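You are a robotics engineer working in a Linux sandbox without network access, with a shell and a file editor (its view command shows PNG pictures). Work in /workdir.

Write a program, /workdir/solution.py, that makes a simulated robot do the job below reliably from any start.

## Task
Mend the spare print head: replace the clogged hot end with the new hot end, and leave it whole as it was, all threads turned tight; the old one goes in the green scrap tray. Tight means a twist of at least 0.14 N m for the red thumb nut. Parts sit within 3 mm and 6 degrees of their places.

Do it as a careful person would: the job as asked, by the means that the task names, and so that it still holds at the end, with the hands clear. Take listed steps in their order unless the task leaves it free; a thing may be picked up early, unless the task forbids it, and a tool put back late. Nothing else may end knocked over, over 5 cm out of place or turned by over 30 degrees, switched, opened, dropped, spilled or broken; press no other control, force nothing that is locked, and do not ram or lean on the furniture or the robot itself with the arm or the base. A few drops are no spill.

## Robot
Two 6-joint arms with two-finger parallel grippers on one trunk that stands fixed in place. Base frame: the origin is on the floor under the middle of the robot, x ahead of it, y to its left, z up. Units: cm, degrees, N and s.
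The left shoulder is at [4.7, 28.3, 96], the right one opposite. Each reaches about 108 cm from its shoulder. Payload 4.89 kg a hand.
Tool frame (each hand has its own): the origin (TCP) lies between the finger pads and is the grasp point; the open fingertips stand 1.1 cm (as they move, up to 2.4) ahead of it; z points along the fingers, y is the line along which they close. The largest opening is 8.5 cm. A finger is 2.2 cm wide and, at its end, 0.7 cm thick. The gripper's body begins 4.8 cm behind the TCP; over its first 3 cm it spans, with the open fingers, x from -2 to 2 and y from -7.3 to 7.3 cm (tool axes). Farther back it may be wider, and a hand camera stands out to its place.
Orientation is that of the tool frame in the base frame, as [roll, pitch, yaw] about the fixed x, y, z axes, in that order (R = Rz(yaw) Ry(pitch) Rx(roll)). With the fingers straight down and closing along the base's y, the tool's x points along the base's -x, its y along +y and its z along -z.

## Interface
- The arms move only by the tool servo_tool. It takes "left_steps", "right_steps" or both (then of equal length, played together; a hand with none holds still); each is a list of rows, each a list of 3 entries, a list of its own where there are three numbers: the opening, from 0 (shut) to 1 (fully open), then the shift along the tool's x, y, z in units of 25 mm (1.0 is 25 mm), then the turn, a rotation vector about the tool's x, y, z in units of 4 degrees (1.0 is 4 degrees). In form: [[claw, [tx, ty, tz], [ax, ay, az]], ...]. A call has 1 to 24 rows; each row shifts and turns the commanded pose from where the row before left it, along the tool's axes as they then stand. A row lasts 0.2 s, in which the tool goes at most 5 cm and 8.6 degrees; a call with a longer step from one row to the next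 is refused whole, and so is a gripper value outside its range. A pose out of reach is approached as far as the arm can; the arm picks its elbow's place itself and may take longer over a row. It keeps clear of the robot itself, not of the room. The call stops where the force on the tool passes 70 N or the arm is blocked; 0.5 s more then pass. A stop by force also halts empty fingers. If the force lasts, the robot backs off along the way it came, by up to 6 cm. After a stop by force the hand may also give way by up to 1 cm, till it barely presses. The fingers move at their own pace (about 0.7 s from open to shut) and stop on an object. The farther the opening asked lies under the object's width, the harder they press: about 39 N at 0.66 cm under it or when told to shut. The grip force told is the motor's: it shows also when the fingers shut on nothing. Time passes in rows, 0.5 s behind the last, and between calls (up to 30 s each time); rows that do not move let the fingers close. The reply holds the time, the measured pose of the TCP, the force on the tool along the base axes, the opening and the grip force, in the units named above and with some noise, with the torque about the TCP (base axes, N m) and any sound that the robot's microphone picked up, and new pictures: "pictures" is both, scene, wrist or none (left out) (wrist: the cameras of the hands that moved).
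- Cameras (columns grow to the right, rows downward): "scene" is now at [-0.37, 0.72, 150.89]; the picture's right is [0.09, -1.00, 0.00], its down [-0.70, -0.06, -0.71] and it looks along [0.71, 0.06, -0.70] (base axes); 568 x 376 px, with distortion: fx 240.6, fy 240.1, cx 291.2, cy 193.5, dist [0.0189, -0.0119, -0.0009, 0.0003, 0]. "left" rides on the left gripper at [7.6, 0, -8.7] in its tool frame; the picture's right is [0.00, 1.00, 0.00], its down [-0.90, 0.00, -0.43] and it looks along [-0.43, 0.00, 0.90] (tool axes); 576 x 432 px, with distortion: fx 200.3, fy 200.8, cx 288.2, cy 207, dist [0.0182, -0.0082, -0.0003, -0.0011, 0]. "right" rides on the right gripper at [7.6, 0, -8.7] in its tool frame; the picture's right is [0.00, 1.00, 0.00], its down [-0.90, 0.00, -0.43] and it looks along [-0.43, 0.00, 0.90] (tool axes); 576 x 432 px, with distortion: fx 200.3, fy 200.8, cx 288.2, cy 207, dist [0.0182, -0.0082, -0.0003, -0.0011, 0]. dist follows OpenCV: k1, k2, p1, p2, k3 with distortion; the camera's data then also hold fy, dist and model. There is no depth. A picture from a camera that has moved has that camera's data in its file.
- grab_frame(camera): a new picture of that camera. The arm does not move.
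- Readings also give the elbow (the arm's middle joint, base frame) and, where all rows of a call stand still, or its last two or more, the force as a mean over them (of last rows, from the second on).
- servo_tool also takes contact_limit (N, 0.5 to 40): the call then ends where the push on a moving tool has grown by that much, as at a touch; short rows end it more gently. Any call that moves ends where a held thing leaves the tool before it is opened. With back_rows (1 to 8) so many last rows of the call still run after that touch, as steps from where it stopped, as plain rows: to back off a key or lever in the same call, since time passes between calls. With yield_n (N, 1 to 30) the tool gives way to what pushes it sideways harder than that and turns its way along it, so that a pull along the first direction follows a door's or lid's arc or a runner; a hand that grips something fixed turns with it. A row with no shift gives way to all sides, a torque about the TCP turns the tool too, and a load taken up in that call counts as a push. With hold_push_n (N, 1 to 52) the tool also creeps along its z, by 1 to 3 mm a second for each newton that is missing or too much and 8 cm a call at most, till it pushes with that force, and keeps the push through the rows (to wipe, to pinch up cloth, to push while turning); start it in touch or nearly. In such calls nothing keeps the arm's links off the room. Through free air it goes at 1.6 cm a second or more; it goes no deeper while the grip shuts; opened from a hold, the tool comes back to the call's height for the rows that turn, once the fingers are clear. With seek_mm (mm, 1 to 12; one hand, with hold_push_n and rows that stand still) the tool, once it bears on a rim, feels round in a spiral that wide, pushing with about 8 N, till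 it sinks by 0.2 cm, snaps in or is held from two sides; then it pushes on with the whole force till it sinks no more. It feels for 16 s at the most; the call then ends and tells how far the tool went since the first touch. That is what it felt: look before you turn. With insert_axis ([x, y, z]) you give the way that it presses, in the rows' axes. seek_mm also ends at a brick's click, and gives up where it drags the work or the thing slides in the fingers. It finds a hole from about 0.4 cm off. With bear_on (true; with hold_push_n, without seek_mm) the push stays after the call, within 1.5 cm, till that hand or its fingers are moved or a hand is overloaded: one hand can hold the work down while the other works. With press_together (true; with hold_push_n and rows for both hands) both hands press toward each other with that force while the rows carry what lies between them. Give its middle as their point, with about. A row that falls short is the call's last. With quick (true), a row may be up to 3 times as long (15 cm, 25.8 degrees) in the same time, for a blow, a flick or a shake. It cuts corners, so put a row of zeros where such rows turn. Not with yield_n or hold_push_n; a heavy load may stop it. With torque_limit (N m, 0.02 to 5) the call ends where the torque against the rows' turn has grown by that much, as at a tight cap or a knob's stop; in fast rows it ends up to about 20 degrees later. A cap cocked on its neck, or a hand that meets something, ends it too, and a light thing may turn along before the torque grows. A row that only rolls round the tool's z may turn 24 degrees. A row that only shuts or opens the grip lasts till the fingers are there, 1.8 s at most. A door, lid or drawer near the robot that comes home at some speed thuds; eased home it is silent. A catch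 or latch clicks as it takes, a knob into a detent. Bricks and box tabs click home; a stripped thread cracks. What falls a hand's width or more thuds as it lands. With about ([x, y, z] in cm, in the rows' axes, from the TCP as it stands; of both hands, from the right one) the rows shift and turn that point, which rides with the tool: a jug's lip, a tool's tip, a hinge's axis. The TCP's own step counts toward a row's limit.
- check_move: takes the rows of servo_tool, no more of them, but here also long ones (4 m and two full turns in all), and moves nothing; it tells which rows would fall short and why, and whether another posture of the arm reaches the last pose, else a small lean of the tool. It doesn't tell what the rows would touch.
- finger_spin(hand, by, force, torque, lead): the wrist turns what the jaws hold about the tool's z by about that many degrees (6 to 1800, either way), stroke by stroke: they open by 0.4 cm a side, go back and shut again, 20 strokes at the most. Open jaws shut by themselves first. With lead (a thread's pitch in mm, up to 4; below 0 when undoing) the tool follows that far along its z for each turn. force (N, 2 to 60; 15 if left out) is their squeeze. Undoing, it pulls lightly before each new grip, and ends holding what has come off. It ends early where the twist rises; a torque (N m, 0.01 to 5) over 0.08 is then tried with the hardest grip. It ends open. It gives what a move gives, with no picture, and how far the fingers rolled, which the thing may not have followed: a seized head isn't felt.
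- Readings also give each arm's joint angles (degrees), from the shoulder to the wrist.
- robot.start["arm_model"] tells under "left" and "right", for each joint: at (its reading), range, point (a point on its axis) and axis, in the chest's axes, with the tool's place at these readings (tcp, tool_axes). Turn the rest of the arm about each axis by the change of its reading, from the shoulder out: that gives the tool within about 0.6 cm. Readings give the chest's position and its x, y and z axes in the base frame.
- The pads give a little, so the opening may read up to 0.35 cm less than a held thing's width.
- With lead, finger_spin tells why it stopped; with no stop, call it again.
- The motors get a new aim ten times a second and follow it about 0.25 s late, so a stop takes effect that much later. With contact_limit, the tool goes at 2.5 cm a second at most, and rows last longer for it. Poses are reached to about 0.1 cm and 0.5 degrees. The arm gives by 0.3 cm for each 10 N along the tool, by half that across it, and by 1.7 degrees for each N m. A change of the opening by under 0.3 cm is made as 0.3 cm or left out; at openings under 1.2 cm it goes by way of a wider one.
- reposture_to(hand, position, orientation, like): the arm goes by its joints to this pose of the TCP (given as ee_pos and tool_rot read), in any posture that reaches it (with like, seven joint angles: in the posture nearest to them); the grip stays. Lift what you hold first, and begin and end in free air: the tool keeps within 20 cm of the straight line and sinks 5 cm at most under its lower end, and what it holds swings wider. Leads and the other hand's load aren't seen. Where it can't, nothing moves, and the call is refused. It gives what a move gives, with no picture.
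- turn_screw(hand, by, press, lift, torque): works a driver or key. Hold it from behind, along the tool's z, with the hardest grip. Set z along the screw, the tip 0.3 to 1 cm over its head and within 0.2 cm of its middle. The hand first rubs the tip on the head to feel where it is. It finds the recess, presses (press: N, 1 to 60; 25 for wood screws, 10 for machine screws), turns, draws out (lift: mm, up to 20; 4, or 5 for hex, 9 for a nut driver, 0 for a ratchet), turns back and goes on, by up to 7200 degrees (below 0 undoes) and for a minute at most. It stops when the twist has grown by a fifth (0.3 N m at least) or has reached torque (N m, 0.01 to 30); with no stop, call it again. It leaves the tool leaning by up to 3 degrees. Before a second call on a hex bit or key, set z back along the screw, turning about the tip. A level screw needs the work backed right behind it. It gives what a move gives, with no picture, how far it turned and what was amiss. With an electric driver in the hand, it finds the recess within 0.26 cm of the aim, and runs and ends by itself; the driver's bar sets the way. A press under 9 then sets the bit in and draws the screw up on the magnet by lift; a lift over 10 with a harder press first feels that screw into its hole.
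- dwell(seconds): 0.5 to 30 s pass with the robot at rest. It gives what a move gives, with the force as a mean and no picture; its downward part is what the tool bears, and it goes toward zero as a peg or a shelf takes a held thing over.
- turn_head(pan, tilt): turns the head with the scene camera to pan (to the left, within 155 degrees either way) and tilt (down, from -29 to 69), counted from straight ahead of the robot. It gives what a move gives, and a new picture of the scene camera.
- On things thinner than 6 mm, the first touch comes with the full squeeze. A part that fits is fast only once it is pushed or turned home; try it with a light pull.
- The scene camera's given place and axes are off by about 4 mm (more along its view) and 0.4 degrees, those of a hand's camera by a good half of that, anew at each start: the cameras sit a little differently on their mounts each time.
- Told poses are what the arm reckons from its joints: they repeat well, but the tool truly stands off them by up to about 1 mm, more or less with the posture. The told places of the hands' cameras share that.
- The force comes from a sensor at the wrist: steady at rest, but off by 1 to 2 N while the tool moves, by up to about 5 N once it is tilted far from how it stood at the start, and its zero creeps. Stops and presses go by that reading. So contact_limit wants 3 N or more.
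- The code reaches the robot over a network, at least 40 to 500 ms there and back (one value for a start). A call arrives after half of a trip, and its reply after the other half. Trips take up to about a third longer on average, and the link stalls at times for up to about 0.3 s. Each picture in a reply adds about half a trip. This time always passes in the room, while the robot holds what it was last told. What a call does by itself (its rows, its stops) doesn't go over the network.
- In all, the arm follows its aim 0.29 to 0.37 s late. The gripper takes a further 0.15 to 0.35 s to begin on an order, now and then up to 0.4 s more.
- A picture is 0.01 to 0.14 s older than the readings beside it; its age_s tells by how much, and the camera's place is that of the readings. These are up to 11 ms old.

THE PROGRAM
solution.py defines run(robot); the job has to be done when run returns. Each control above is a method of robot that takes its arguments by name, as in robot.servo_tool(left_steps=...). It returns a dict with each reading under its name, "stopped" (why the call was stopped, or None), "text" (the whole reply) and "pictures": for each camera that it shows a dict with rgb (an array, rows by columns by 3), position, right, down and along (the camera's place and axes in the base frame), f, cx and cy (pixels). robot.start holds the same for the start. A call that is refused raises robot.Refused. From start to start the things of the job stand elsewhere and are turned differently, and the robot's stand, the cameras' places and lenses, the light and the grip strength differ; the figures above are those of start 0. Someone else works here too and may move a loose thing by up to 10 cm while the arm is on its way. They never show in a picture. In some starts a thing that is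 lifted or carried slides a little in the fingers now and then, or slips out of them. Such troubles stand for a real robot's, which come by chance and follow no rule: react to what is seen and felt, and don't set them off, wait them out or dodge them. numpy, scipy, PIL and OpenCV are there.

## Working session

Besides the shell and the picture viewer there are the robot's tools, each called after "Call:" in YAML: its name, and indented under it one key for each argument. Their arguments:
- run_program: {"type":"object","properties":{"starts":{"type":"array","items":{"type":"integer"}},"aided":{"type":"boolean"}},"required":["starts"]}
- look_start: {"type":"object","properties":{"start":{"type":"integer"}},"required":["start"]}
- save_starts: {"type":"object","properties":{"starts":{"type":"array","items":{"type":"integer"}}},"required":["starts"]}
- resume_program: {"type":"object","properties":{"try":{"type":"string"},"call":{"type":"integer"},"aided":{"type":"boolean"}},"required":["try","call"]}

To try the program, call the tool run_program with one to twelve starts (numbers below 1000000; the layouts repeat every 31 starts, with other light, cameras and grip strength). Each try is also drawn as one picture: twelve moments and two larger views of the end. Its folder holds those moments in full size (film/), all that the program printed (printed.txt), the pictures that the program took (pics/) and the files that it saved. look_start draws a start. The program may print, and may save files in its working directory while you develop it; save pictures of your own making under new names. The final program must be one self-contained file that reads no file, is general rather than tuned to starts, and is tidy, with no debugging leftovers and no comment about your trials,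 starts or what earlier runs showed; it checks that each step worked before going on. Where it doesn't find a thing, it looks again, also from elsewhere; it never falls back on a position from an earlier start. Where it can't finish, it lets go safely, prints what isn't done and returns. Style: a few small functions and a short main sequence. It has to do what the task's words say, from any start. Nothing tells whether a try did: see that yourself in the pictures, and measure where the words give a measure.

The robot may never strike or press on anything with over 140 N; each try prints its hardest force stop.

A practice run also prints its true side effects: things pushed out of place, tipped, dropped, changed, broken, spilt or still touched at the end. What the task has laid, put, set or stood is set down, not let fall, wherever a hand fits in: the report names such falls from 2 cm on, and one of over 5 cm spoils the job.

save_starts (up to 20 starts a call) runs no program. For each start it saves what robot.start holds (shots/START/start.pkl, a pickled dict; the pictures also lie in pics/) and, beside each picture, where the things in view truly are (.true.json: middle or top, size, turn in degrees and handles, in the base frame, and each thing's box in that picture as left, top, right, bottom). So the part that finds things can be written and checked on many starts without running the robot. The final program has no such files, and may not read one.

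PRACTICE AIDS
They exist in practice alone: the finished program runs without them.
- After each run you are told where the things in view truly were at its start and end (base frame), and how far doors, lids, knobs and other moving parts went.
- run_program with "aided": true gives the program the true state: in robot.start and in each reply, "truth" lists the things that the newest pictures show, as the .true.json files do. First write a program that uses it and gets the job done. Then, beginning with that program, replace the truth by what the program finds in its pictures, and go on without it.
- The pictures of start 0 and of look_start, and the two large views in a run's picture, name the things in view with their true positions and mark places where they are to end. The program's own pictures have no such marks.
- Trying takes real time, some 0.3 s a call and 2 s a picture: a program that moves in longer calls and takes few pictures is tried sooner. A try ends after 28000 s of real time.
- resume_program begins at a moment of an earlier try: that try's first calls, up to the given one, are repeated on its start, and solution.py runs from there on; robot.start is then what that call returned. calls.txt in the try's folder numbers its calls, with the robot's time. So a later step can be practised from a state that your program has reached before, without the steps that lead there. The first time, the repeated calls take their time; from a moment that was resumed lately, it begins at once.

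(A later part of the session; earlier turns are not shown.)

```bash
cd /workdir && cat src/c_view.py src/d_parts.py
```

```text
# ---------------------------------------------------------------- pictures

WOOD = np.array([1.05, 1.01, 0.94])


def ramp(value, zero, one):
    return np.clip((value - zero) / (one - zero), 0, 1)


def local_mean(image, sigma):
    return cv2.GaussianBlur(image, (0, 0), sigma)


def balanced(rgb):
    """The picture without the colour cast of its camera and light: pale things get the tint of pale wood."""
    pixels = rgb[:len(rgb) // 2].reshape(-1, 3)
    pale = pixels[(pixels.min(1) > 0.6 * pixels.max(1)) & (pixels.max(1) > 50) & (pixels.max(1) < 250)]
    tints = np.vstack([pale / pale.mean(1, keepdims=True), [WOOD] * 1000])
    return np.float32(rgb * (WOOD / np.median(tints, 0)))


def channels(rgb):
    """Maps of what each pixel looks like, little affected by the light."""
    rgb = balanced(rgb)
    r, g, b = cv2.split(rgb / (rgb.sum(2, keepdims=True) + 12))
    grey, peak = rgb.mean(2), rgb.max(2)
    shade = peak / np.percentile(peak[:len(peak) // 2], 80)
    detail = np.sqrt(local_mean((grey - local_mean(grey, 1.5)) ** 2, 1.5)) / (local_mean(grey, 3) + 10)
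    return {
        'grey': grey,
        'brass': g - b,
        'blueness': rgb[..., 2] - rgb[..., :2].mean(2),
        'red': ramp(r - g, 0.17, 0.27) * ramp(g - b, 0.14, 0.08),
        'yellow': ramp(g - b, 0.12, 0.2) * ramp(r - g, -0.08, -0.02),
        'green': ramp(g - np.maximum(r, b), 0.08, 0.16),
        'blue': ramp(b - r, 0.12, 0.24) * ramp(g - r, -0.01, 0.04),
        'brown': ramp(r - b, 0.05, 0.11) * ramp(abs(r - g - 0.08), 0.11, 0.06) * ramp(local_mean(shade, 1.5), 0.6, 0.45),
        'dark': ramp(shade, 0.5, 0.3),
        'rough': ramp(detail, 0.02, 0.07),
    }


class View:
    """A picture with its camera; mount corrects the camera's told place and axes."""

    def __init__(self, picture, mount=np.zeros(6), finger_gap=None):
        u, _, vt = np.linalg.svd(np.array([picture['right'], picture['down'], picture['along']]).T)
        self.told_axes, self.told_place = u @ vt, np.array(picture['position'], float)
        self.focal = np.array([picture['f'], picture.get('fy', picture['f'])])
        self.centre = np.array([picture['cx'], picture['cy']])
        self.dist = picture.get('dist', [0] * 5)
        self.mount = mount
        self.rgb = picture['rgb']
        self.maps = channels(self.rgb)
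        rows, columns = np.indices(self.rgb.shape[:2])
        across, down = (columns - self.centre[0]) / self.focal[0], (rows - self.centre[1]) / self.focal[1]
        clear = np.ones(rows.shape, bool)
        if finger_gap is not None:
            clear = (down < 0.06) | ((abs(across) < finger_gap / 28) & (down < 0.55))
        self.maps['clear'] = clear.astype(np.float32)

    @property
    def place(self):
        return self.told_place + self.told_axes @ self.mount[:3]

    def pixels(self, points):
        local = (np.asarray(points, float) - self.place) @ self.told_axes @ turned(self.mount[3:])
        depth = np.maximum(local[..., 2], 1e-3)
        x, y = np.clip(local[..., 0] / depth, -1.9, 1.9), np.clip(local[..., 1] / depth, -1.9, 1.9)
        k1, k2, p1, p2, k3 = self.dist
        r2 = x * x + y * y
        bulge = 1 + r2 * (k1 + r2 * (k2 + r2 * k3))
        bent = [x * bulge + 2 * p1 * x * y + p2 * (r2 + 2 * x * x), y * bulge + 2 * p2 * x * y + p1 * (r2 + 2 * y * y)]
        return np.stack(bent, -1) * self.focal + self.centre

    def sample(self, image, points):
        """An image's values at a grid of points in space; zero outside the picture."""
        return cv2.remap(image, self.pixels(points).astype(np.float32), None, cv2.INTER_LINEAR)

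    def shows(self, points):
        return self.sample(self.maps['clear'], np.reshape(points, (1, -1, 3))).min() > 0.99

    def hide(self, corners):
        cv2.fillConvexPoly(self.maps['clear'], cv2.convexHull(np.int32(self.pixels(corners))), 0)


def grid(half, cell):
    """A level square of points about the origin."""
    steps = np.arange(-round(half / cell), round(half / cell) + 1) * cell
    x, y = np.meshgrid(steps, steps)
    return np.stack([x, y, np.zeros_like(x)], -1)


def box(x0, x1, half_width):
    return lambda x, y: (x > x0) & (x < x1) & (abs(y) < half_width)


def disc(radius, centre=0.0):
    return lambda x, y: np.hypot(x - centre, y) < radius


def between(inner, outer):
    return lambda x, y: outer(x, y) & ~inner(x, y)


def covered(shape, pose, field):
    """Which points of a field a shape covers at this pose."""
    local = (field - pose[:3]) @ turned([0, 0, pose[3]])
    return shape(local[..., 0], local[..., 1])


def cuboid(xs, ys, zs):
    return np.array([[x, y, z] for x in xs for y in ys for z in zs], float)


CELL = 0.04


def best_match(view, channel, pattern, near, reach, sharpen=lambda patch: patch):
    """How well a picture matches a square pattern on near's level, and where."""
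    patch = view.sample(view.maps[channel], grid(reach + len(pattern) // 2 * CELL, CELL) + near)
    match = cv2.matchTemplate(sharpen(patch), sharpen(pattern), cv2.TM_CCOEFF_NORMED)
    offsets = grid(len(match) // 2 * CELL, CELL)
    peak = offsets[np.unravel_index(match.argmax(), match.shape)]
    weight = np.maximum(match - match.max() + 0.08, 0) * (np.linalg.norm(offsets - peak, axis=-1) < 0.2)
    point = near + (offsets * weight[..., None]).sum((0, 1)) / weight.sum()
    best_match.scores = (getattr(best_match, 'scores', []) + [round(float(match.max()), 2)])[-4:]  #DBG
    return match.max() if np.abs(peak).max() < reach - 0.1 else 0.0, point


def ring_finder(size, threshold, *looks):
    """Makes a function that finds the middle of a level ring close to a point.

    Each of the ring's looks is (channel, inner radius, outer radius, value around it).
    """
    def find_ring(view, near, reach):
        radius = np.linalg.norm(grid(size, CELL), axis=-1)
        blur = 0.9 * np.linalg.norm(near - view.place) / view.focal[0] / CELL
        matches = []
        for channel, inner, outer, around in looks:
            pattern = np.float32(np.select([radius < inner, radius < outer], [0, 1], around))
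            matches.append(best_match(view, channel, local_mean(pattern, blur), near, reach))
        score, point = max(matches, key=lambda match: match[0])
        return point if score > threshold and view.shows(point + grid(0.3, 0.3)) else None
    return find_ring


def fit_rings(finder, model, least):
    """Makes a function that corrects a part's pose from the rings at these points of it."""
    def refine(view, pose, reach):
        pairs = [(mark, finder(view, placed(pose, mark), reach)) for mark in model]
        pairs = [pair for pair in pairs if pair[1] is not None]
        while len(pairs) >= least:
            marks, seen = np.array(pairs).transpose(1, 0, 2)
            fit = pose.copy()
            if len(pairs) > 1:
                spread = [(points - points.mean(0)) @ [1, 1j, 0] for points in (placed(pose, marks), seen)]
                fit[3] += np.degrees(np.angle(np.vdot(*spread)))
            fit[:3] += (seen - placed(fit, marks)).mean(0)
            errors = np.linalg.norm(seen - placed(fit, marks), axis=1)
            if errors.max() < (0.22 if len(pairs) != 3 else 0.14):
                return fit
            pairs.pop(errors.argmax())
        return None
    return refine


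def fit_blue_block(view, pose, reach):
    """Correct the new hot end's place from the outline of its blue block."""
    corners = placed(pose, cuboid((1.73, 2.79), (-0.96, 0.96), (0.39, 1.81)))
    middle, rays = corners.mean(0), corners - view.place
    outline = view.place + rays * (middle[2] - view.place[2]) / rays[:, 2:] - middle
    pattern = np.zeros((117, 117), np.uint8)
    cv2.fillConvexPoly(pattern, cv2.convexHull(np.int32((outline[:, :2] / CELL + 58) * 16)), 255, cv2.LINE_AA, 4)
    score, point = best_match(view, 'blueness', local_mean(np.float32(pattern), 1.3), middle, reach,
                              lambda image: local_mean(image, 0.8) - local_mean(image, 3.8))
    return np.r_[pose[:3] + point - middle, pose[3]] if score > 0.3 else None


def candidates(view, part, near, reach, cell, strictness=1.0):
    """Poses within reach of a point where the picture looks like the part, the likeliest first."""
    field = grid(reach + part.radius, cell) + near[:3]
    layers = [view.sample(view.maps[colour.split()[-1]] * view.maps['clear'], field + [0, 0, height])
              for colour, height, _ in part.patches]
    yaws = np.arange(0, part.period, 5 if reach < 20 else 10)
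    scores = []
    for yaw in yaws:
        score = 1.0
        for layer, (colour, _, shape) in zip(layers, part.patches):
            kernel = np.float32(covered(shape, [0, 0, 0, yaw], grid(part.radius, cell)))
            share = np.clip(cv2.filter2D(layer, -1, kernel / kernel.sum()), 0, 1)
            score = score * ((1 - share) ** 2 if colour.startswith('no ') else share)
        scores.append(score ** (1 / len(layers)))
    best, best_yaw = np.max(scores, 0), yaws[np.argmax(scores, 0)]
    best[np.linalg.norm(field - near[:3], axis=-1) > reach] = 0
    found = []
    while best.max() > part.threshold * strictness and len(found) < 4:
        index = np.unravel_index(best.argmax(), best.shape)
        yaw = near[3] + wrap(best_yaw[index] - near[3], part.period)
        found.append((best.max() - part.homing * gap(field[index], near), np.r_[field[index], yaw]))
        best[np.linalg.norm(field - field[index], axis=-1) < part.radius * 0.7] = 0
    log('cand', part.name, [(round(float(s), 2), np.round(p, 1).tolist()) for s, p in found[:3]])  #DBG
    return [pose for _, pose in sorted(found, key=lambda entry: -entry[0])]


def bare_bench(view, head, field):
    """Which points of a level field the picture shows, and which of them are bare bench."""
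    rgb = view.sample(local_mean(np.float32(view.rgb), 1.0), field)
    seen = view.sample(view.maps['clear'], field) > 0.99
    around = seen & covered(between(box(-9.5, 6.2, 6.2), box(-13.5, 10.2, 10.2)), head, field)
    tint = rgb / (rgb.sum(2, keepdims=True) + 12)
    light = np.log(rgb.sum(2) + 12)
    tone = light + 7 * (tint[..., 0] - tint[..., 2])     # the wood is lighter and warmer than the floor
    usual = np.percentile(tone[around], 65)
    coloured = np.abs(tint - np.median(tint[around & (abs(tone - usual) < 0.1)], 0)).max(2) > 0.05
    steps = cv2.morphologyEx(np.dstack([tone / 0.15, light / 0.19]), cv2.MORPH_GRADIENT, np.ones((3, 3)))
    plain = seen & ~coloured & (steps.max(2) < 1) & (tone > usual - 0.45)
    count, labels = cv2.connectedComponents(cv2.erode(np.uint8(plain), np.ones((2, 2))), connectivity=4)
    votes = np.bincount(labels[around & (labels > 0) & (tone > usual - 0.15)], minlength=count)
    return seen, np.isin(labels, np.flatnonzero(votes > 0.1 * votes.sum()))


# ---------------------------------------------------------------- the parts
# The head's frame lies midway between its studs, with x toward the nozzle.

@dataclass
class Part:
    name: str
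    patches: list           # (colour, height, shape); 'no ...' where a colour must be absent
    threshold: float        # least score of those patches
    radius: float           # they lie within this square
    period: float           # it looks the same after this turn
    refine: object = None   # corrects a rough pose from a close picture
    in_hand: object = None  # does the same between the fingers, where that differs
    homing: float = 0.0     # how much a candidate loses for each cm from its last place
    grip: float = 0.0       # height of the TCP over its foot when it is held
    grip_yaw: float = 0.0
    width: float = 0.0      # between the fingers
    opening: float = OPEN   # clears it and its neighbours on the head
    room: object = None     # the bench that it covers, with the fingers round it
    entry: float = 0.0      # how far over its seat it meets the studs or the cradle's rim


SCREWS = cuboid((3.5, -6.8), (3.6, -3.6), (1.8,))
MOTOR_FOOT = np.array([-6.2, 0.0, 0.0])
HEAD_BODY = np.vstack([cuboid((-8.5, 5.2), (-5.2, 5.2), (1.7,)), cuboid((-1.1, 1.1), (-4.7, 4.7), (7.0,))])
NUT_TOP, THREAD_PITCH = 6.8, 0.1

find_screw = ring_finder(0.72, 0.87, ('grey', 0.16, 0.47, 0))
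find_hole = ring_finder(0.6, 0.75, ('grey', 0.3, 9.0, 1))
find_bore = ring_finder(0.64, 0.55, ('brass', 0.2, 0.43, 0), ('grey', 0.25, 0.43, 0.5))
follow_head = fit_rings(find_screw, SCREWS, 2)

HEAD = Part('print head', [
    ('dark', 1.6, box(2.6, 5.0, 5.0)),
    ('dark', 1.6, between(box(-9, -2.5, 2.5), box(-8.3, -2.6, 5.0))),
    ('no dark', 1.6, between(box(-8.7, 5.4, 5.4), box(-9.7, 6.4, 6.4))),
    ('no dark', 5.0, box(-7.9, -4.5, 1.7))],
    0.65, 12.0, 360, fit_rings(find_screw, SCREWS, 3))
WHOLE_HEAD = replace(HEAD, patches=HEAD.patches + [('yellow', 3.4, box(-2.1, 2.1, 4.7))], threshold=0.45)
MOTOR = Part('motor', [], 0, 0, 180, grip=5.7, width=4.2, opening=6.0)
SHROUD = Part('fan shroud', [
    ('yellow', 3.0, lambda x, y: box(-2.1, 2.1, 4.7)(x, y) & (y > 2.3)),
    ('yellow', 3.0, lambda x, y: box(-2.1, 2.1, 4.7)(x, y) & (y < -2.3)),
    ('no yellow', 3.0, between(box(-2.4, 2.4, 5.0), box(-3.4, 3.4, 6.0))),
    ('no yellow', 4.0, box(-1.8, 1.8, 1.8))],
    0.6, 7.0, 180, fit_rings(find_hole, cuboid((0,), (3.6, -3.6), (3.0,)), 2),
    fit_rings(find_hole, [np.array([0, 3.6, 3.0])], 1),
    grip=5.38, grip_yaw=90, width=4.0, opening=5.2, room=box(-3.6, 3.6, 4.7), entry=4.4)
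NUT = Part('thumb nut', [
    ('red', 1.4, disc(1.1)),
    ('no red', 1.1, between(disc(1.9), disc(2.8)))],
    0.8, 3.0, 5, fit_rings(find_bore, [np.array([0, 0, 2.2])], 1),
    homing=0.02, grip=3.3, grip_yaw=90, width=2.17, opening=3.0, room=box(-2.6, 2.6, 1.4), entry=0.8)
NEW_END = Part('new hot end', [
    ('blue', 1.4, box(1.7, 2.9, 1.0)),
    ('no blue', 1.2, between(disc(1.7, 2.3), disc(2.8, 2.3))),
    ('no blue', 2.2, box(-1.2, 1.0, 1.2)),
    ('rough', 2.0, box(-2.4, 1.2, 1.1))],
    0.88, 5.2, 360, fit_blue_block, grip=3.2, width=2.42, opening=3.2, room=box(-3.7, 3.7, 2.7), entry=0.25)
OLD_END = Part('clogged hot end', [
    ('brown', 1.8, box(-1.2, 1.2, 1.1)),
    ('brown', 1.2, box(-2.5, 3.4, 0.6)),
    ('rough', 2.0, box(-1.0, 1.0, 0.8)),
    ('no brown', 1.2, between(box(-2.9, 4.0, 1.7), box(-3.9, 5.0, 2.7)))],
    0.76, 5.8, 360, homing=0.02, grip=3.2, width=2.42, opening=3.2, room=box(-3.7, 3.7, 2.7))
TRAY = Part('scrap tray', [
    ('green', 1.5, box(-6, 6, 5)),
    ('no green', 1.5, between(box(-6.5, 6.5, 5.5), box(-8, 8, 7)))],
    0.75, 10.6, 180)


@dataclass
class Item:
    """A part that is moved: its seat in the head's frame, and its pose when it is off the head."""
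    part: Part
    seat: tuple
    place: object = None
    turn: float = 0.0       # while it is held: the hand's yaw less its own,
    pitch: float = 0.0      # the hand's pitch that keeps it level,
    offset: object = None   # and its foot in the tool's frame
```

```bash
cd /workdir && cat src/e_job.py src/f_steps.py
```

```text
# ---------------------------------------------------------------- looking

BENCH_LEVEL = 80.0      # nominal; the true level is felt on the head
TRAVEL = 10.6           # heights over the bench: of the empty hand on its way,
CARRY = 7.3             # of a carried part's foot,
CLOSE, WIDE = 11.5, 26.0    # and of the hand for close and wide pictures


class Work:
    """The arms and what is known about the bench."""

    def __init__(self, robot):
        self.robot = robot
        self.arms = [Arm(robot, 'right'), Arm(robot, 'left')]
        self.main = self.arm = self.arms[0]     # the one that works on the head, and the one in use
        self.head = None
        self.tray = None
        self.nuts = [Item(NUT, (0, 3.6, 5.2)), Item(NUT, (0, -3.6, 5.2))]
        self.shroud = Item(SHROUD, (0, 0, 1.6))
        self.old_end, self.new_end = Item(OLD_END, (0, 0, 1.9)), Item(NEW_END, (0, 0, 1.9))

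    @property
    def level(self):
        return BENCH_LEVEL if self.head is None else self.head[2]

    def seat(self, item):
        return np.r_[placed(self.head, item.seat), self.head[3]]


def look(work, point, yaw, height, ahead=3.0):
    """Take a picture of a point of the bench from above."""
    arm = work.arm
    yaw = arm.allowed(point, yaw)
    tcp, lean = arm.aim_at(at_height(point, work.level) - unit(yaw) * ahead, height)
    arm.opening = arm.opening if arm.load else OPEN
    arm.go(tcp, yaw, lean)
    return arm.view()


def wide_views(work, point):
    arm = work.arm
    for wrist in np.array([140, 60, -60, -140]) * (1 if arm.wrist(arm.aim, arm.yaw) > 0 else -1):
        yield look(work, point, arm.yaw_at(point, wrist), WIDE)


def sightings(work, view, part, near, reach, cell, strictness=1.0):
    if part is not HEAD:
        view.hide(placed(work.head, HEAD_BODY))
    return candidates(view, part, at_level(near, work.level), reach, cell, strictness)


def inspect(work, part, guess):
    """Follow a guess up with close pictures till the part lies right under the camera."""
    for retry in range(3):
        yaw = guess[3] if part.period == 360 else work.arm.handier(guess, guess[3] + part.grip_yaw)
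        view = look(work, guess, yaw, CLOSE, 7.0 if part is TRAY else 3.0)
        found = sightings(work, view, part, guess, 12, part.radius / 40)
        if not found:
            return None
        pose = part.refine(view, found[0], 0.9) if part.refine else found[0]
        log('inspect', part.name, pose, getattr(best_match, 'scores', ''))  #DBG
        if pose is not None and (retry or (gap(pose, guess) < 3 and abs(pose[3] - guess[3]) < 20)):
            return pose
        guess = found[0]
    return None


def search(work, part, near):
    """Look the bench over from several sides."""
    tried = []
    for offset in ([0, 0, 0], [-12, 14, 0], [0, -20, 0]):
        for view in wide_views(work, work.head[:3] + offset):
            for guess in sightings(work, view, part, near, 40, part.radius / 18, 0.95):
                if work.arm.aim_at(guess, CLOSE)[1] < MAX_LEAN and all(gap(guess, other) > 3 for other in tried):
                    tried.append(guess)
                    pose = inspect(work, part, guess)
                    if pose is not None:
                        return pose
    raise Trouble('the %s was not found' % part.name)


def find(work, part, last):
    """A part's pose: look where it was last, else search for it."""
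    pose = None if last is None else inspect(work, part, last)
    return search(work, part, work.head if last is None else last) if pose is None else pose


def find_head(work):
    work.head = find(work, HEAD, work.head)


# ---------------------------------------------------------------- choosing grips and places
# A grip is (turn, pitch): the hand's yaw less the part's, and the hand's pitch.

MAP_CELL = 0.3


def grips(part):
    """The ways to hold a part for putting it on the head, the most upright first."""
    turns = [part.grip_yaw] if part.period == 360 else [part.grip_yaw, part.grip_yaw + 180]
    return [(turn, pitch) for pitch in (0, -6, 6, -12, 12, -18, 18) for turn in turns]


def reach_left(arm, part, feet, yaw, pitch):
    """The arm's reserve when it carries a part over these points of the bench; none if its wrist is too twisted."""
    fingers = arm.rotation(None, yaw, 0, pitch)[:, 2]
    tcp = feet[..., :3] + UP * (CARRY + part.grip - FINGERTIP) - FINGERTIP * fingers
    return np.where(abs(arm.wrist(tcp - 24.2 * fingers, yaw)) < WRIST_LIMIT, arm.reserve(tcp, fingers), -np.inf)


def serves(work, item, grip, feet, yaw, reserve):
    """Whether a grip takes a part, with this yaw on these points of the bench, to its seat and back."""
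    arm, seat, (turn, pitch) = work.main, at_level(work.seat(item), work.level), grip
    wrists = arm.wrist(feet, yaw + turn), arm.wrist(seat, seat[3] + turn)
    return ((reach_left(arm, item.part, seat, seat[3] + turn, pitch) > LEAST_RESERVE + 0.1)
            & (reach_left(arm, item.part, feet, yaw + turn, pitch) > reserve)
            & ((abs(wrists[0] - wrists[1]) < 150) | (pitch == 0)))


def free_bench(work, field):
    """Which points of a field most pictures show as bare bench."""
    seen, bare = np.sum([bare_bench(view, work.head, field) for view in wide_views(work, work.head)], 0)
    _, labels, stats, _ = cv2.connectedComponentsWithStats(np.uint8(2 * bare <= seen))
    stain = stats[labels, cv2.CC_STAT_AREA] * MAP_CELL ** 2 < 5
    return ((labels == 0) | stain) & ~covered(box(-9.0, 5.7, 6.0), work.head, field)


def best_place(work, item, field, free, held=None):
    """The pose near the head that leaves a part the most room, and a grip that serves there.

    held is the (arm, turn, pitch) that has to set the part down, if that is not free to choose.
    """
    part, options = item.part, []
    room = cv2.distanceTransform(np.pad(np.uint8(free), 1), cv2.DIST_L2, 5)[1:-1, 1:-1] * MAP_CELL
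    for yaw in work.main.yaw_at(work.head, np.arange(-130, 131, 20)) - part.grip_yaw:
        margin = cv2.erode(room, np.uint8(covered(part.room, [0, 0, 0, yaw], grid(6, MAP_CELL))))
        feet, margin = field[margin > 0.25], margin[margin > 0.25]
        merit = (40 * np.minimum(margin, 0.9) + 8 * np.minimum(margin, 1.8) + 2 * np.minimum(margin, 4)
                 - np.linalg.norm(feet - work.head[:3], axis=-1))
        lack = 0 if held is None else REACH_RESERVE - reach_left(held[0], part, feet, yaw + held[1], held[2])
        for grip in grips(part):
            usable = serves(work, item, grip, feet, yaw, REACH_RESERVE + 0.5) & (lack < 5)
            if usable.any():
                score = np.where(usable, merit - abs(grip[1]) - 6 * np.maximum(lack, 0), -np.inf)
                options.append((score.max(), np.r_[feet[score.argmax()], yaw], grip))
                options[-1] += (margin[score.argmax()],)  #DBG
    if not options:
        raise Trouble('there is no free place for the ' + part.name)
    log('place', part.name, *max(options, key=lambda option: option[0]))  #DBG
    return max(options, key=lambda option: option[0])[1:3]


def free_place(work, item, held=None):
    """A pose on bare bench for a part, out of the way of the big shroud, and a grip for it."""
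    field = grid(30, MAP_CELL) + work.head[:3]
    free = free_bench(work, field)
    if item is not work.shroud and work.shroud.place is None:
        free &= ~covered(SHROUD.room, best_place(work, work.shroud, field, free)[0], field)
    return best_place(work, item, field, free, held)


# ---------------------------------------------------------------- handling

def rise(work):
    """Lift the hand, or its load, clear of the studs."""
    arm = work.arm
    height = work.level + (CARRY - arm.load_pose[2] if arm.load else TRAVEL - arm.pos[2])
    if height > 0.3:
        arm.go(arm.aim + UP * height, step=2.0)


def use_arm(work, arm):
    """Take the other arm out of the way."""
    other = work.arms[arm is work.arms[0]]
    rest = np.array([42.0, 36.0 * other.sign, 114.0])
    if gap(other.aim, rest) > 1:
        other.go(other.aim + (UP - 0.4 * unit(other.azimuth(other.aim))) * max(work.level + 20 - other.aim[2], 0))
        other.go(rest, other.yaw_at(rest, 0))
    work.arm = arm


def over_foot(work, arm, part, foot, yaw, pitch=0.0):
    """The TCP and the lean with which the hand carries a part over a point."""
    tips = at_height(foot, work.level + CARRY + part.grip - FINGERTIP)
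    _, lean = arm.aim_at(tips, FINGERTIP, yaw, pitch, LEAST_RESERVE)
    rot = arm.rotation(tips, yaw, lean, pitch)
    return tips + UP * 1.1 * np.abs(rot[2, :2]).sum() - FINGERTIP * rot[:, 2], lean


def shut_on(arm, part):
    if abs(arm.fingers(0) - part.width) > 0.25:
        raise Trouble('the fingers did not shut on the ' + part.name)


def come_down(work, part, foot, yaw, pitch=0.0, slack=0.0):
    """Lower the open fingers round a part."""
    arm = work.arm
    tcp, lean = over_foot(work, arm, part, foot, yaw, pitch)
    arm.opening = part.opening + slack + lean / 30
    arm.go(tcp, yaw, lean, pitch)
    if abs(arm.width - arm.opening) > 0.3:
        arm.fingers(arm.opening)
    if arm.feel(tcp - UP * (work.level + CARRY - foot[2]), step=0.35):
        raise Trouble('the fingers met something on the way to the ' + part.name)


def grasp(work, item, pose, grip, slack=0.0):
    """Take a part and lift it, gently at first."""
    arm, part = work.arm, item.part
    come_down(work, part, pose, pose[3] + grip[0], grip[1], slack)
    shut_on(arm, part)
    item.turn, item.pitch = grip[0], grip[1] + arm.lean * unit(arm.azimuth(pose)) @ unit(arm.yaw)
    item.offset = (pose[:3] - arm.pos) @ arm.rot * [1, 0, 1]
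    arm.load = item
    if item.place is None and arm.feel(arm.aim + UP, step=0.12, limit=5.0):
        arm.load = None
        raise Trouble('the %s is still fast' % part.name)
    rise(work)


def carry(work, pose):
    """Bring the load, level, over a pose."""
    arm, item = work.arm, work.arm.load
    yaw = arm.allowed(pose, pose[3] + item.turn)
    tcp, lean = over_foot(work, arm, item.part, pose, yaw, item.pitch)
    arm.go(tcp, yaw, lean, item.pitch, step=2.5)


def release(work, opening):
    work.arm.load = None
    work.arm.fingers(opening)
    rise(work)


def set_down(work, pose):
    """Carry the load to a pose, lower it till it stands there, and let go."""
    arm, item = work.arm, work.arm.load
    carry(work, pose)
    end = arm.aim - UP * (arm.load_pose[2] - pose[2])
    touched = arm.feel(end + UP * 0.8, step=0.45) or arm.feel(end - UP * 0.8)
    log('set_down', touched, arm.pos[2] - end[2])  #DBG
    if not touched or arm.pos[2] > end[2] + 0.6 + arm.lean / 15:
        item.place = None
        raise Trouble('the %s found nothing flat to stand on' % item.part.name)
    item.place = arm.load_pose
    release(work, item.part.opening + 0.5)


def let_go(work):
    """Set down whatever is held, where it came from if it can be, and lift the hand clear."""
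    arm, item = work.arm, work.arm.load
    if not item and arm.opening == 0 and arm.width > 0.5:
        arm.fingers(arm.width + 0.8)
    rise(work)
    if item:
        set_down(work, free_place(work, item, (arm, item.turn, item.pitch))[0] if item.place is None else item.place)


def nut_height(work, nut):
    """Feel with shut fingers how much higher a nut stands than a tight one should."""
    arm = work.arm
    tcp = placed(work.head, (*nut.seat[:2], NUT_TOP + FINGERTIP))
    arm.opening = 0.0
    arm.go(tcp + UP * 1.6, arm.handier(tcp, work.head[3]))
    arm.fingers(0)
    if not arm.feel(tcp - UP * 0.7, step=0.1):
        raise Trouble('the fingers felt no thumb nut on its stud')
    height = arm.pos[2] - tcp[2]
    log('nut_height', height)  #DBG
    rise(work)
    return height


# ---------------------------------------------------------------- getting ready

def spot_head(work):
    """A rough pose of the head from the scene camera."""
    picture = work.robot.start['pictures']['scene']
    for pan, tilt in ((0, 45), (-30, 45), (30, 45), (0, 25), (0, 45)):
        found = candidates(View(picture), WHOLE_HEAD, np.array([70, 0, BENCH_LEVEL, 0]), 55, 0.5)
        if found:
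            return found[0]
        picture = work.robot.turn_head(pan=pan, tilt=tilt)['pictures']['scene']
    raise Trouble('the print head was not found')


def stud_reserve(arm, head):
    return arm.reserve(placed(head, cuboid((0,), (3.6, -3.6), (TRAVEL,)))).min()


def bring_near(work, spare=0.0):
    """Find the head, and slide it by its motor if the upright hand cannot work on it there."""
    arm = work.arm
    for _ in range(3):
        find_head(work)
        head = work.head
        lack, wrist = REACH_RESERVE - stud_reserve(arm, head), arm.wrist(head, head[3])
        if lack < -spare and 10 * spare - WRIST_LIMIT < wrist < WRIST_LIMIT:
            return
        goal = head.copy()
        goal[3] += wrist - np.clip(wrist, 10 - WRIST_LIMIT, WRIST_LIMIT - 3)
        goal[:3] -= unit(heading(head[:3] - arm.base)) * max(lack + 1.0, 0)
        log('drag', goal - head)  #DBG
        come_down(work, MOTOR, placed(head, MOTOR_FOOT), arm.handier(head, head[3]))
        shut_on(arm, MOTOR)
        shift = placed(goal, MOTOR_FOOT) - placed(head, MOTOR_FOOT)
        arm.go(arm.aim + shift, arm.yaw + goal[3] - head[3], arm.lean, step=0.3)
        release(work, MOTOR.opening)
        work.head = goal
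    raise Trouble('the print head is out of reach')


def calibrate(work):
    """Find how the hand's camera really sits, from the head's screws seen from four sides."""
    arm, head, seen = work.arm, work.head, []
    for yaw in sorted(head[3] + np.arange(0, 360, 90), key=lambda yaw: arm.wrist(head, yaw)):
        view = look(work, placed(head, [-1, 0, 0]), yaw, CLOSE, 3.5)
        points = [(screw, find_screw(view, placed(head, screw), 1.1)) for screw in SCREWS]
        seen += [(view, screw, view.pixels(point)) for screw, point in points if point is not None]

    def misfit(values):
        pose, errors = head + np.insert(values[6:], 2, 0), [0.6 * values[:6]]
        for view, screw, pixel in seen:
            view.mount = values[:6]
            errors.append(view.pixels(placed(pose, screw)) - pixel)
        return np.concatenate(errors)

    fit = least_squares(misfit, np.zeros(9), loss='soft_l1', f_scale=0.3)
    log('calibrate', len(seen), fit.x, np.percentile(np.abs(fit.fun), [50, 80, 100]))  #DBG
    if len(seen) < 7 or np.percentile(np.abs(fit.fun), 80) > 0.6:
        raise Trouble('the pictures of the head do not agree')
    arm.mount, work.head = fit.x[:6], head + np.insert(fit.x[6:], 2, 0)


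def set_up(work):
    work.head = spot_head(work)
    for _ in range(2):
        work.main = max(work.arms, key=lambda arm: min(stud_reserve(arm, work.head), 3.0))
        use_arm(work, work.main)
        find_head(work)
    bring_near(work, spare=0.5)
    work.head[2] += nut_height(work, work.nuts[0])
    calibrate(work)


def relocate(work, item):
    """Take a loose part as best a hand can, and set it down where a grip serves."""
    part, pose = item.part, item.place
    leans = [over_foot(work, arm, part, pose, 0)[1] for arm in work.arms]
    helper = work.main if leans[work.arms.index(work.main)] < 16 else work.arms[np.argmin(leans)]
    yaw = helper.handier(pose, pose[3] + part.grip_yaw)
    turn, pitch = yaw - pose[3], leans[work.arms.index(helper)] * unit(helper.azimuth(pose)) @ unit(yaw)
    place, _ = free_place(work, item, (helper, turn, pitch))
    use_arm(work, helper)
    item.place = find(work, part, pose)
    if gap(item.place, pose) < 2:
        grasp(work, item, item.place, (turn, 0), slack=0.8)
        set_down(work, place)
    use_arm(work, work.main)


def fetch(work, item):
    """Find a loose part and a grip that takes it to its seat; move the part if there is none."""
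    for _ in range(4):
        pose = item.place = find(work, item.part, item.place)
        for grip in grips(item.part):
            if serves(work, item, grip, pose, pose[3], REACH_RESERVE):
                log('grip', item.part.name, grip)  #DBG
                return grip
        relocate(work, item)
    raise Trouble('the %s could not be brought within reach' % item.part.name)


# ---------------------------------------------------------------- threads

STROKE = 324.0          # a whole number of the nut's ten flats
PRESS = 15.0            # N; keeps the loose head from turning along
TIGHT = 0.26            # N m; well over the 0.14 that is asked for


def regrip(arm, tcp, wrist):
    """Swing the open fingers round to this wrist angle and take the nut anew."""
    arm.fingers(NUT.opening)
    arm.go(tcp, arm.yaw_at(tcp, wrist))
    shut_on(arm, NUT)


def turns(arm, angle, rate):
    """Rows that turn clockwise, at most rate degrees each, and follow the thread."""
    count = int(abs(angle) / rate - 0.01) + 1
    return [arm.row((0, 0, THREAD_PITCH * angle / count / 360), (0, 0, angle / count))] * count


def unscrew(work, nut, yaw):
    """Undo a nut and leave it loose on its stud, with two flats toward fingers of this yaw."""
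    arm, seat = work.arm, work.seat(nut)
    tcp = seat[:3] + UP * NUT.grip
    come_down(work, NUT, seat, arm.yaw_at(seat, STROKE / 2))
    shut_on(arm, NUT)
    arm.press(turns(arm, -72, 6), PRESS)
    for angle in [-STROKE] * 7 + [(arm.wrist(seat, yaw) - STROKE / 2) % 36 - 72]:
        regrip(arm, tcp, STROKE / 2)
        if arm.play(turns(arm, angle, 23.5), torque_limit=0.1):
            regrip(arm, tcp, STROKE / 2)
            arm.press(turns(arm, -108, 8), PRESS)
    release(work, NUT.opening)


def tighten(work, nut):
    """Run a nut down, then turn it tight slowly while pressing the head onto the bench."""
    bring_near(work)
    arm, seat = work.arm, work.seat(nut)
    tcp = seat[:3] + UP * NUT.grip
    come_down(work, NUT, seat, arm.yaw_at(seat, -STROKE / 2))
    for _ in range(6):
        regrip(arm, tcp, -STROKE / 2)
        if arm.play(turns(arm, STROKE, 23.5), torque_limit=0.08):
            break
    for rate, limit in ((9, 0.1), (3.5, TIGHT)):
        for _ in range(8):
            regrip(arm, tcp, -STROKE / 2)
            if 'torque' in str(arm.press(turns(arm, 16 * rate, rate), PRESS, torque_limit=limit)):
                break
        else:
            raise Trouble('a thumb nut does not get tight')
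    release(work, NUT.opening)
    if abs(nut_height(work, nut)) > 0.15:
        raise Trouble('a thumb nut is not down on the shroud')


# ---------------------------------------------------------------- taking apart and putting together

def take_off(work, item):
    """Take a nut or the shroud off the head and set it down beside it."""
    if item.place is not None:
        fetch(work, item)
        return
    bring_near(work)
    place, grip = free_place(work, item)
    bring_near(work)
    if item.part is NUT:
        unscrew(work, item, work.head[3] + grip[0])
        find_head(work)
    grasp(work, item, work.seat(item), grip)
    set_down(work, place)


def scrap(work, item):
    """Take the old hot end out of its cradle and lay it in the tray."""
    arm = work.arm
    work.tray = find(work, TRAY, work.tray)
    if item.place is None:
        bring_near(work)
    else:
        item.place = find(work, OLD_END, item.place)
    pose = work.seat(item) if item.place is None else item.place
    if gap(pose, work.tray) < 4:
        return
    grasp(work, item, pose, (arm.handier(pose, pose[3]) - pose[3], 0), 0 if item.place is None else 0.8)
    work.tray = find(work, TRAY, work.tray)
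    set_down(work, np.r_[work.tray[:3] + UP * 0.4, arm.handier(work.tray, work.tray[3]) - item.turn])
    item.place = find(work, OLD_END, item.place)
    if gap(item.place, work.tray) > 4:
        raise Trouble('the clogged hot end is not in the tray')


def load_error(arm, view):
    """How far the load sits off where it was taken."""
    part = arm.load.part
    ideal = np.r_[arm.load_pose[:3], arm.yaw - part.grip_yaw]
    pose = (part.in_hand or part.refine)(view, ideal, 0.6)
    log('grip_error', part.name, None if pose is None else (pose - ideal)[:3] @ turned([0, 0, arm.yaw]), best_match.scores)  #DBG
    if pose is None:
        raise Trouble('the %s is not seen between the fingers' % part.name)
    return (pose - ideal)[:3]


def seat_load(work, home):
    """Lower the hand to where its load is seated, feeling round for the way in if it lands on a rim."""
    arm, item = work.arm, work.arm.load
    entry = item.part.entry
    if not arm.feel(home + UP * (entry + 0.35), step=0.3):
        log('settled', arm.pos - home)  #DBG
        arm.feel(home - UP * 0.5, step=0.1 if entry < 1 else 0.2, limit=4.0)
    log('seat', item.part.name, arm.pos - home)  #DBG
    if arm.pos[2] > home[2] + entry / 2:
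        arm.press([arm.row()] * 24, 8, seek_mm=3)
        log('seek', item.part.name, arm.pos - home)  #DBG
    elif arm.pos[2] > home[2] + 0.12:
        arm.press([arm.row()] * 10, 8)
        log('push', item.part.name, arm.pos - home)  #DBG
    if not -0.45 < arm.pos[2] - home[2] < min(0.6 * entry, 0.25):
        raise Trouble('the %s does not go into its seat' % item.part.name)
    item.place = None
    release(work, item.part.opening)


def put_on(work, item):
    """Take a part from the bench and seat it on the head."""
    arm = work.arm
    if item.place is None:
        return
    bring_near(work)
    grip = fetch(work, item)
    grasp(work, item, item.place, grip, slack=0.6)
    load_error(arm, arm.view())  #DBG
    carry(work, work.seat(item))
    view = arm.view()
    head = follow_head(view, work.head, 0.9)
    log('follow', None if head is None else head - work.head, best_match.scores)  #DBG
    if head is None:
        raise Trouble('the print head is not where it was')
    work.head = head
    seat_load(work, arm.pos + (work.seat(item) - arm.load_pose)[:3] - load_error(arm, view))


def attempt(work, step, *args, tries=5):
    """Do a step, beginning anew with empty hands when something goes wrong."""
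    for _ in range(tries):
        try:
            log('STEP', step.__name__, args and args[0].part.name)  #DBG
            let_go(work)
            if work.arm is not work.main:
                use_arm(work, work.main)
            step(work, *args)
            return True
        except Trouble as trouble:
            print('%s: %s' % (step.__name__.replace('_', ' '), trouble))
            log('TROUBLE', trouble)  #DBG
    return False


def withdraw(work):
    for arm in work.arms:
        use_arm(work, arm)


def run(robot):
    work = Work(robot)
    first, second = work.nuts
    steps = [(set_up,), (fetch, work.new_end),
             (take_off, first), (take_off, second), (take_off, work.shroud), (scrap, work.old_end),
             (put_on, work.new_end), (put_on, work.shroud),
             (put_on, first), (tighten, first), (put_on, second), (tighten, second)]
    while steps and attempt(work, *steps[0]):
        steps.pop(0)
    attempt(work, withdraw)
    if steps:
        print('Not done:', [step[0].__name__ for step in steps])
```

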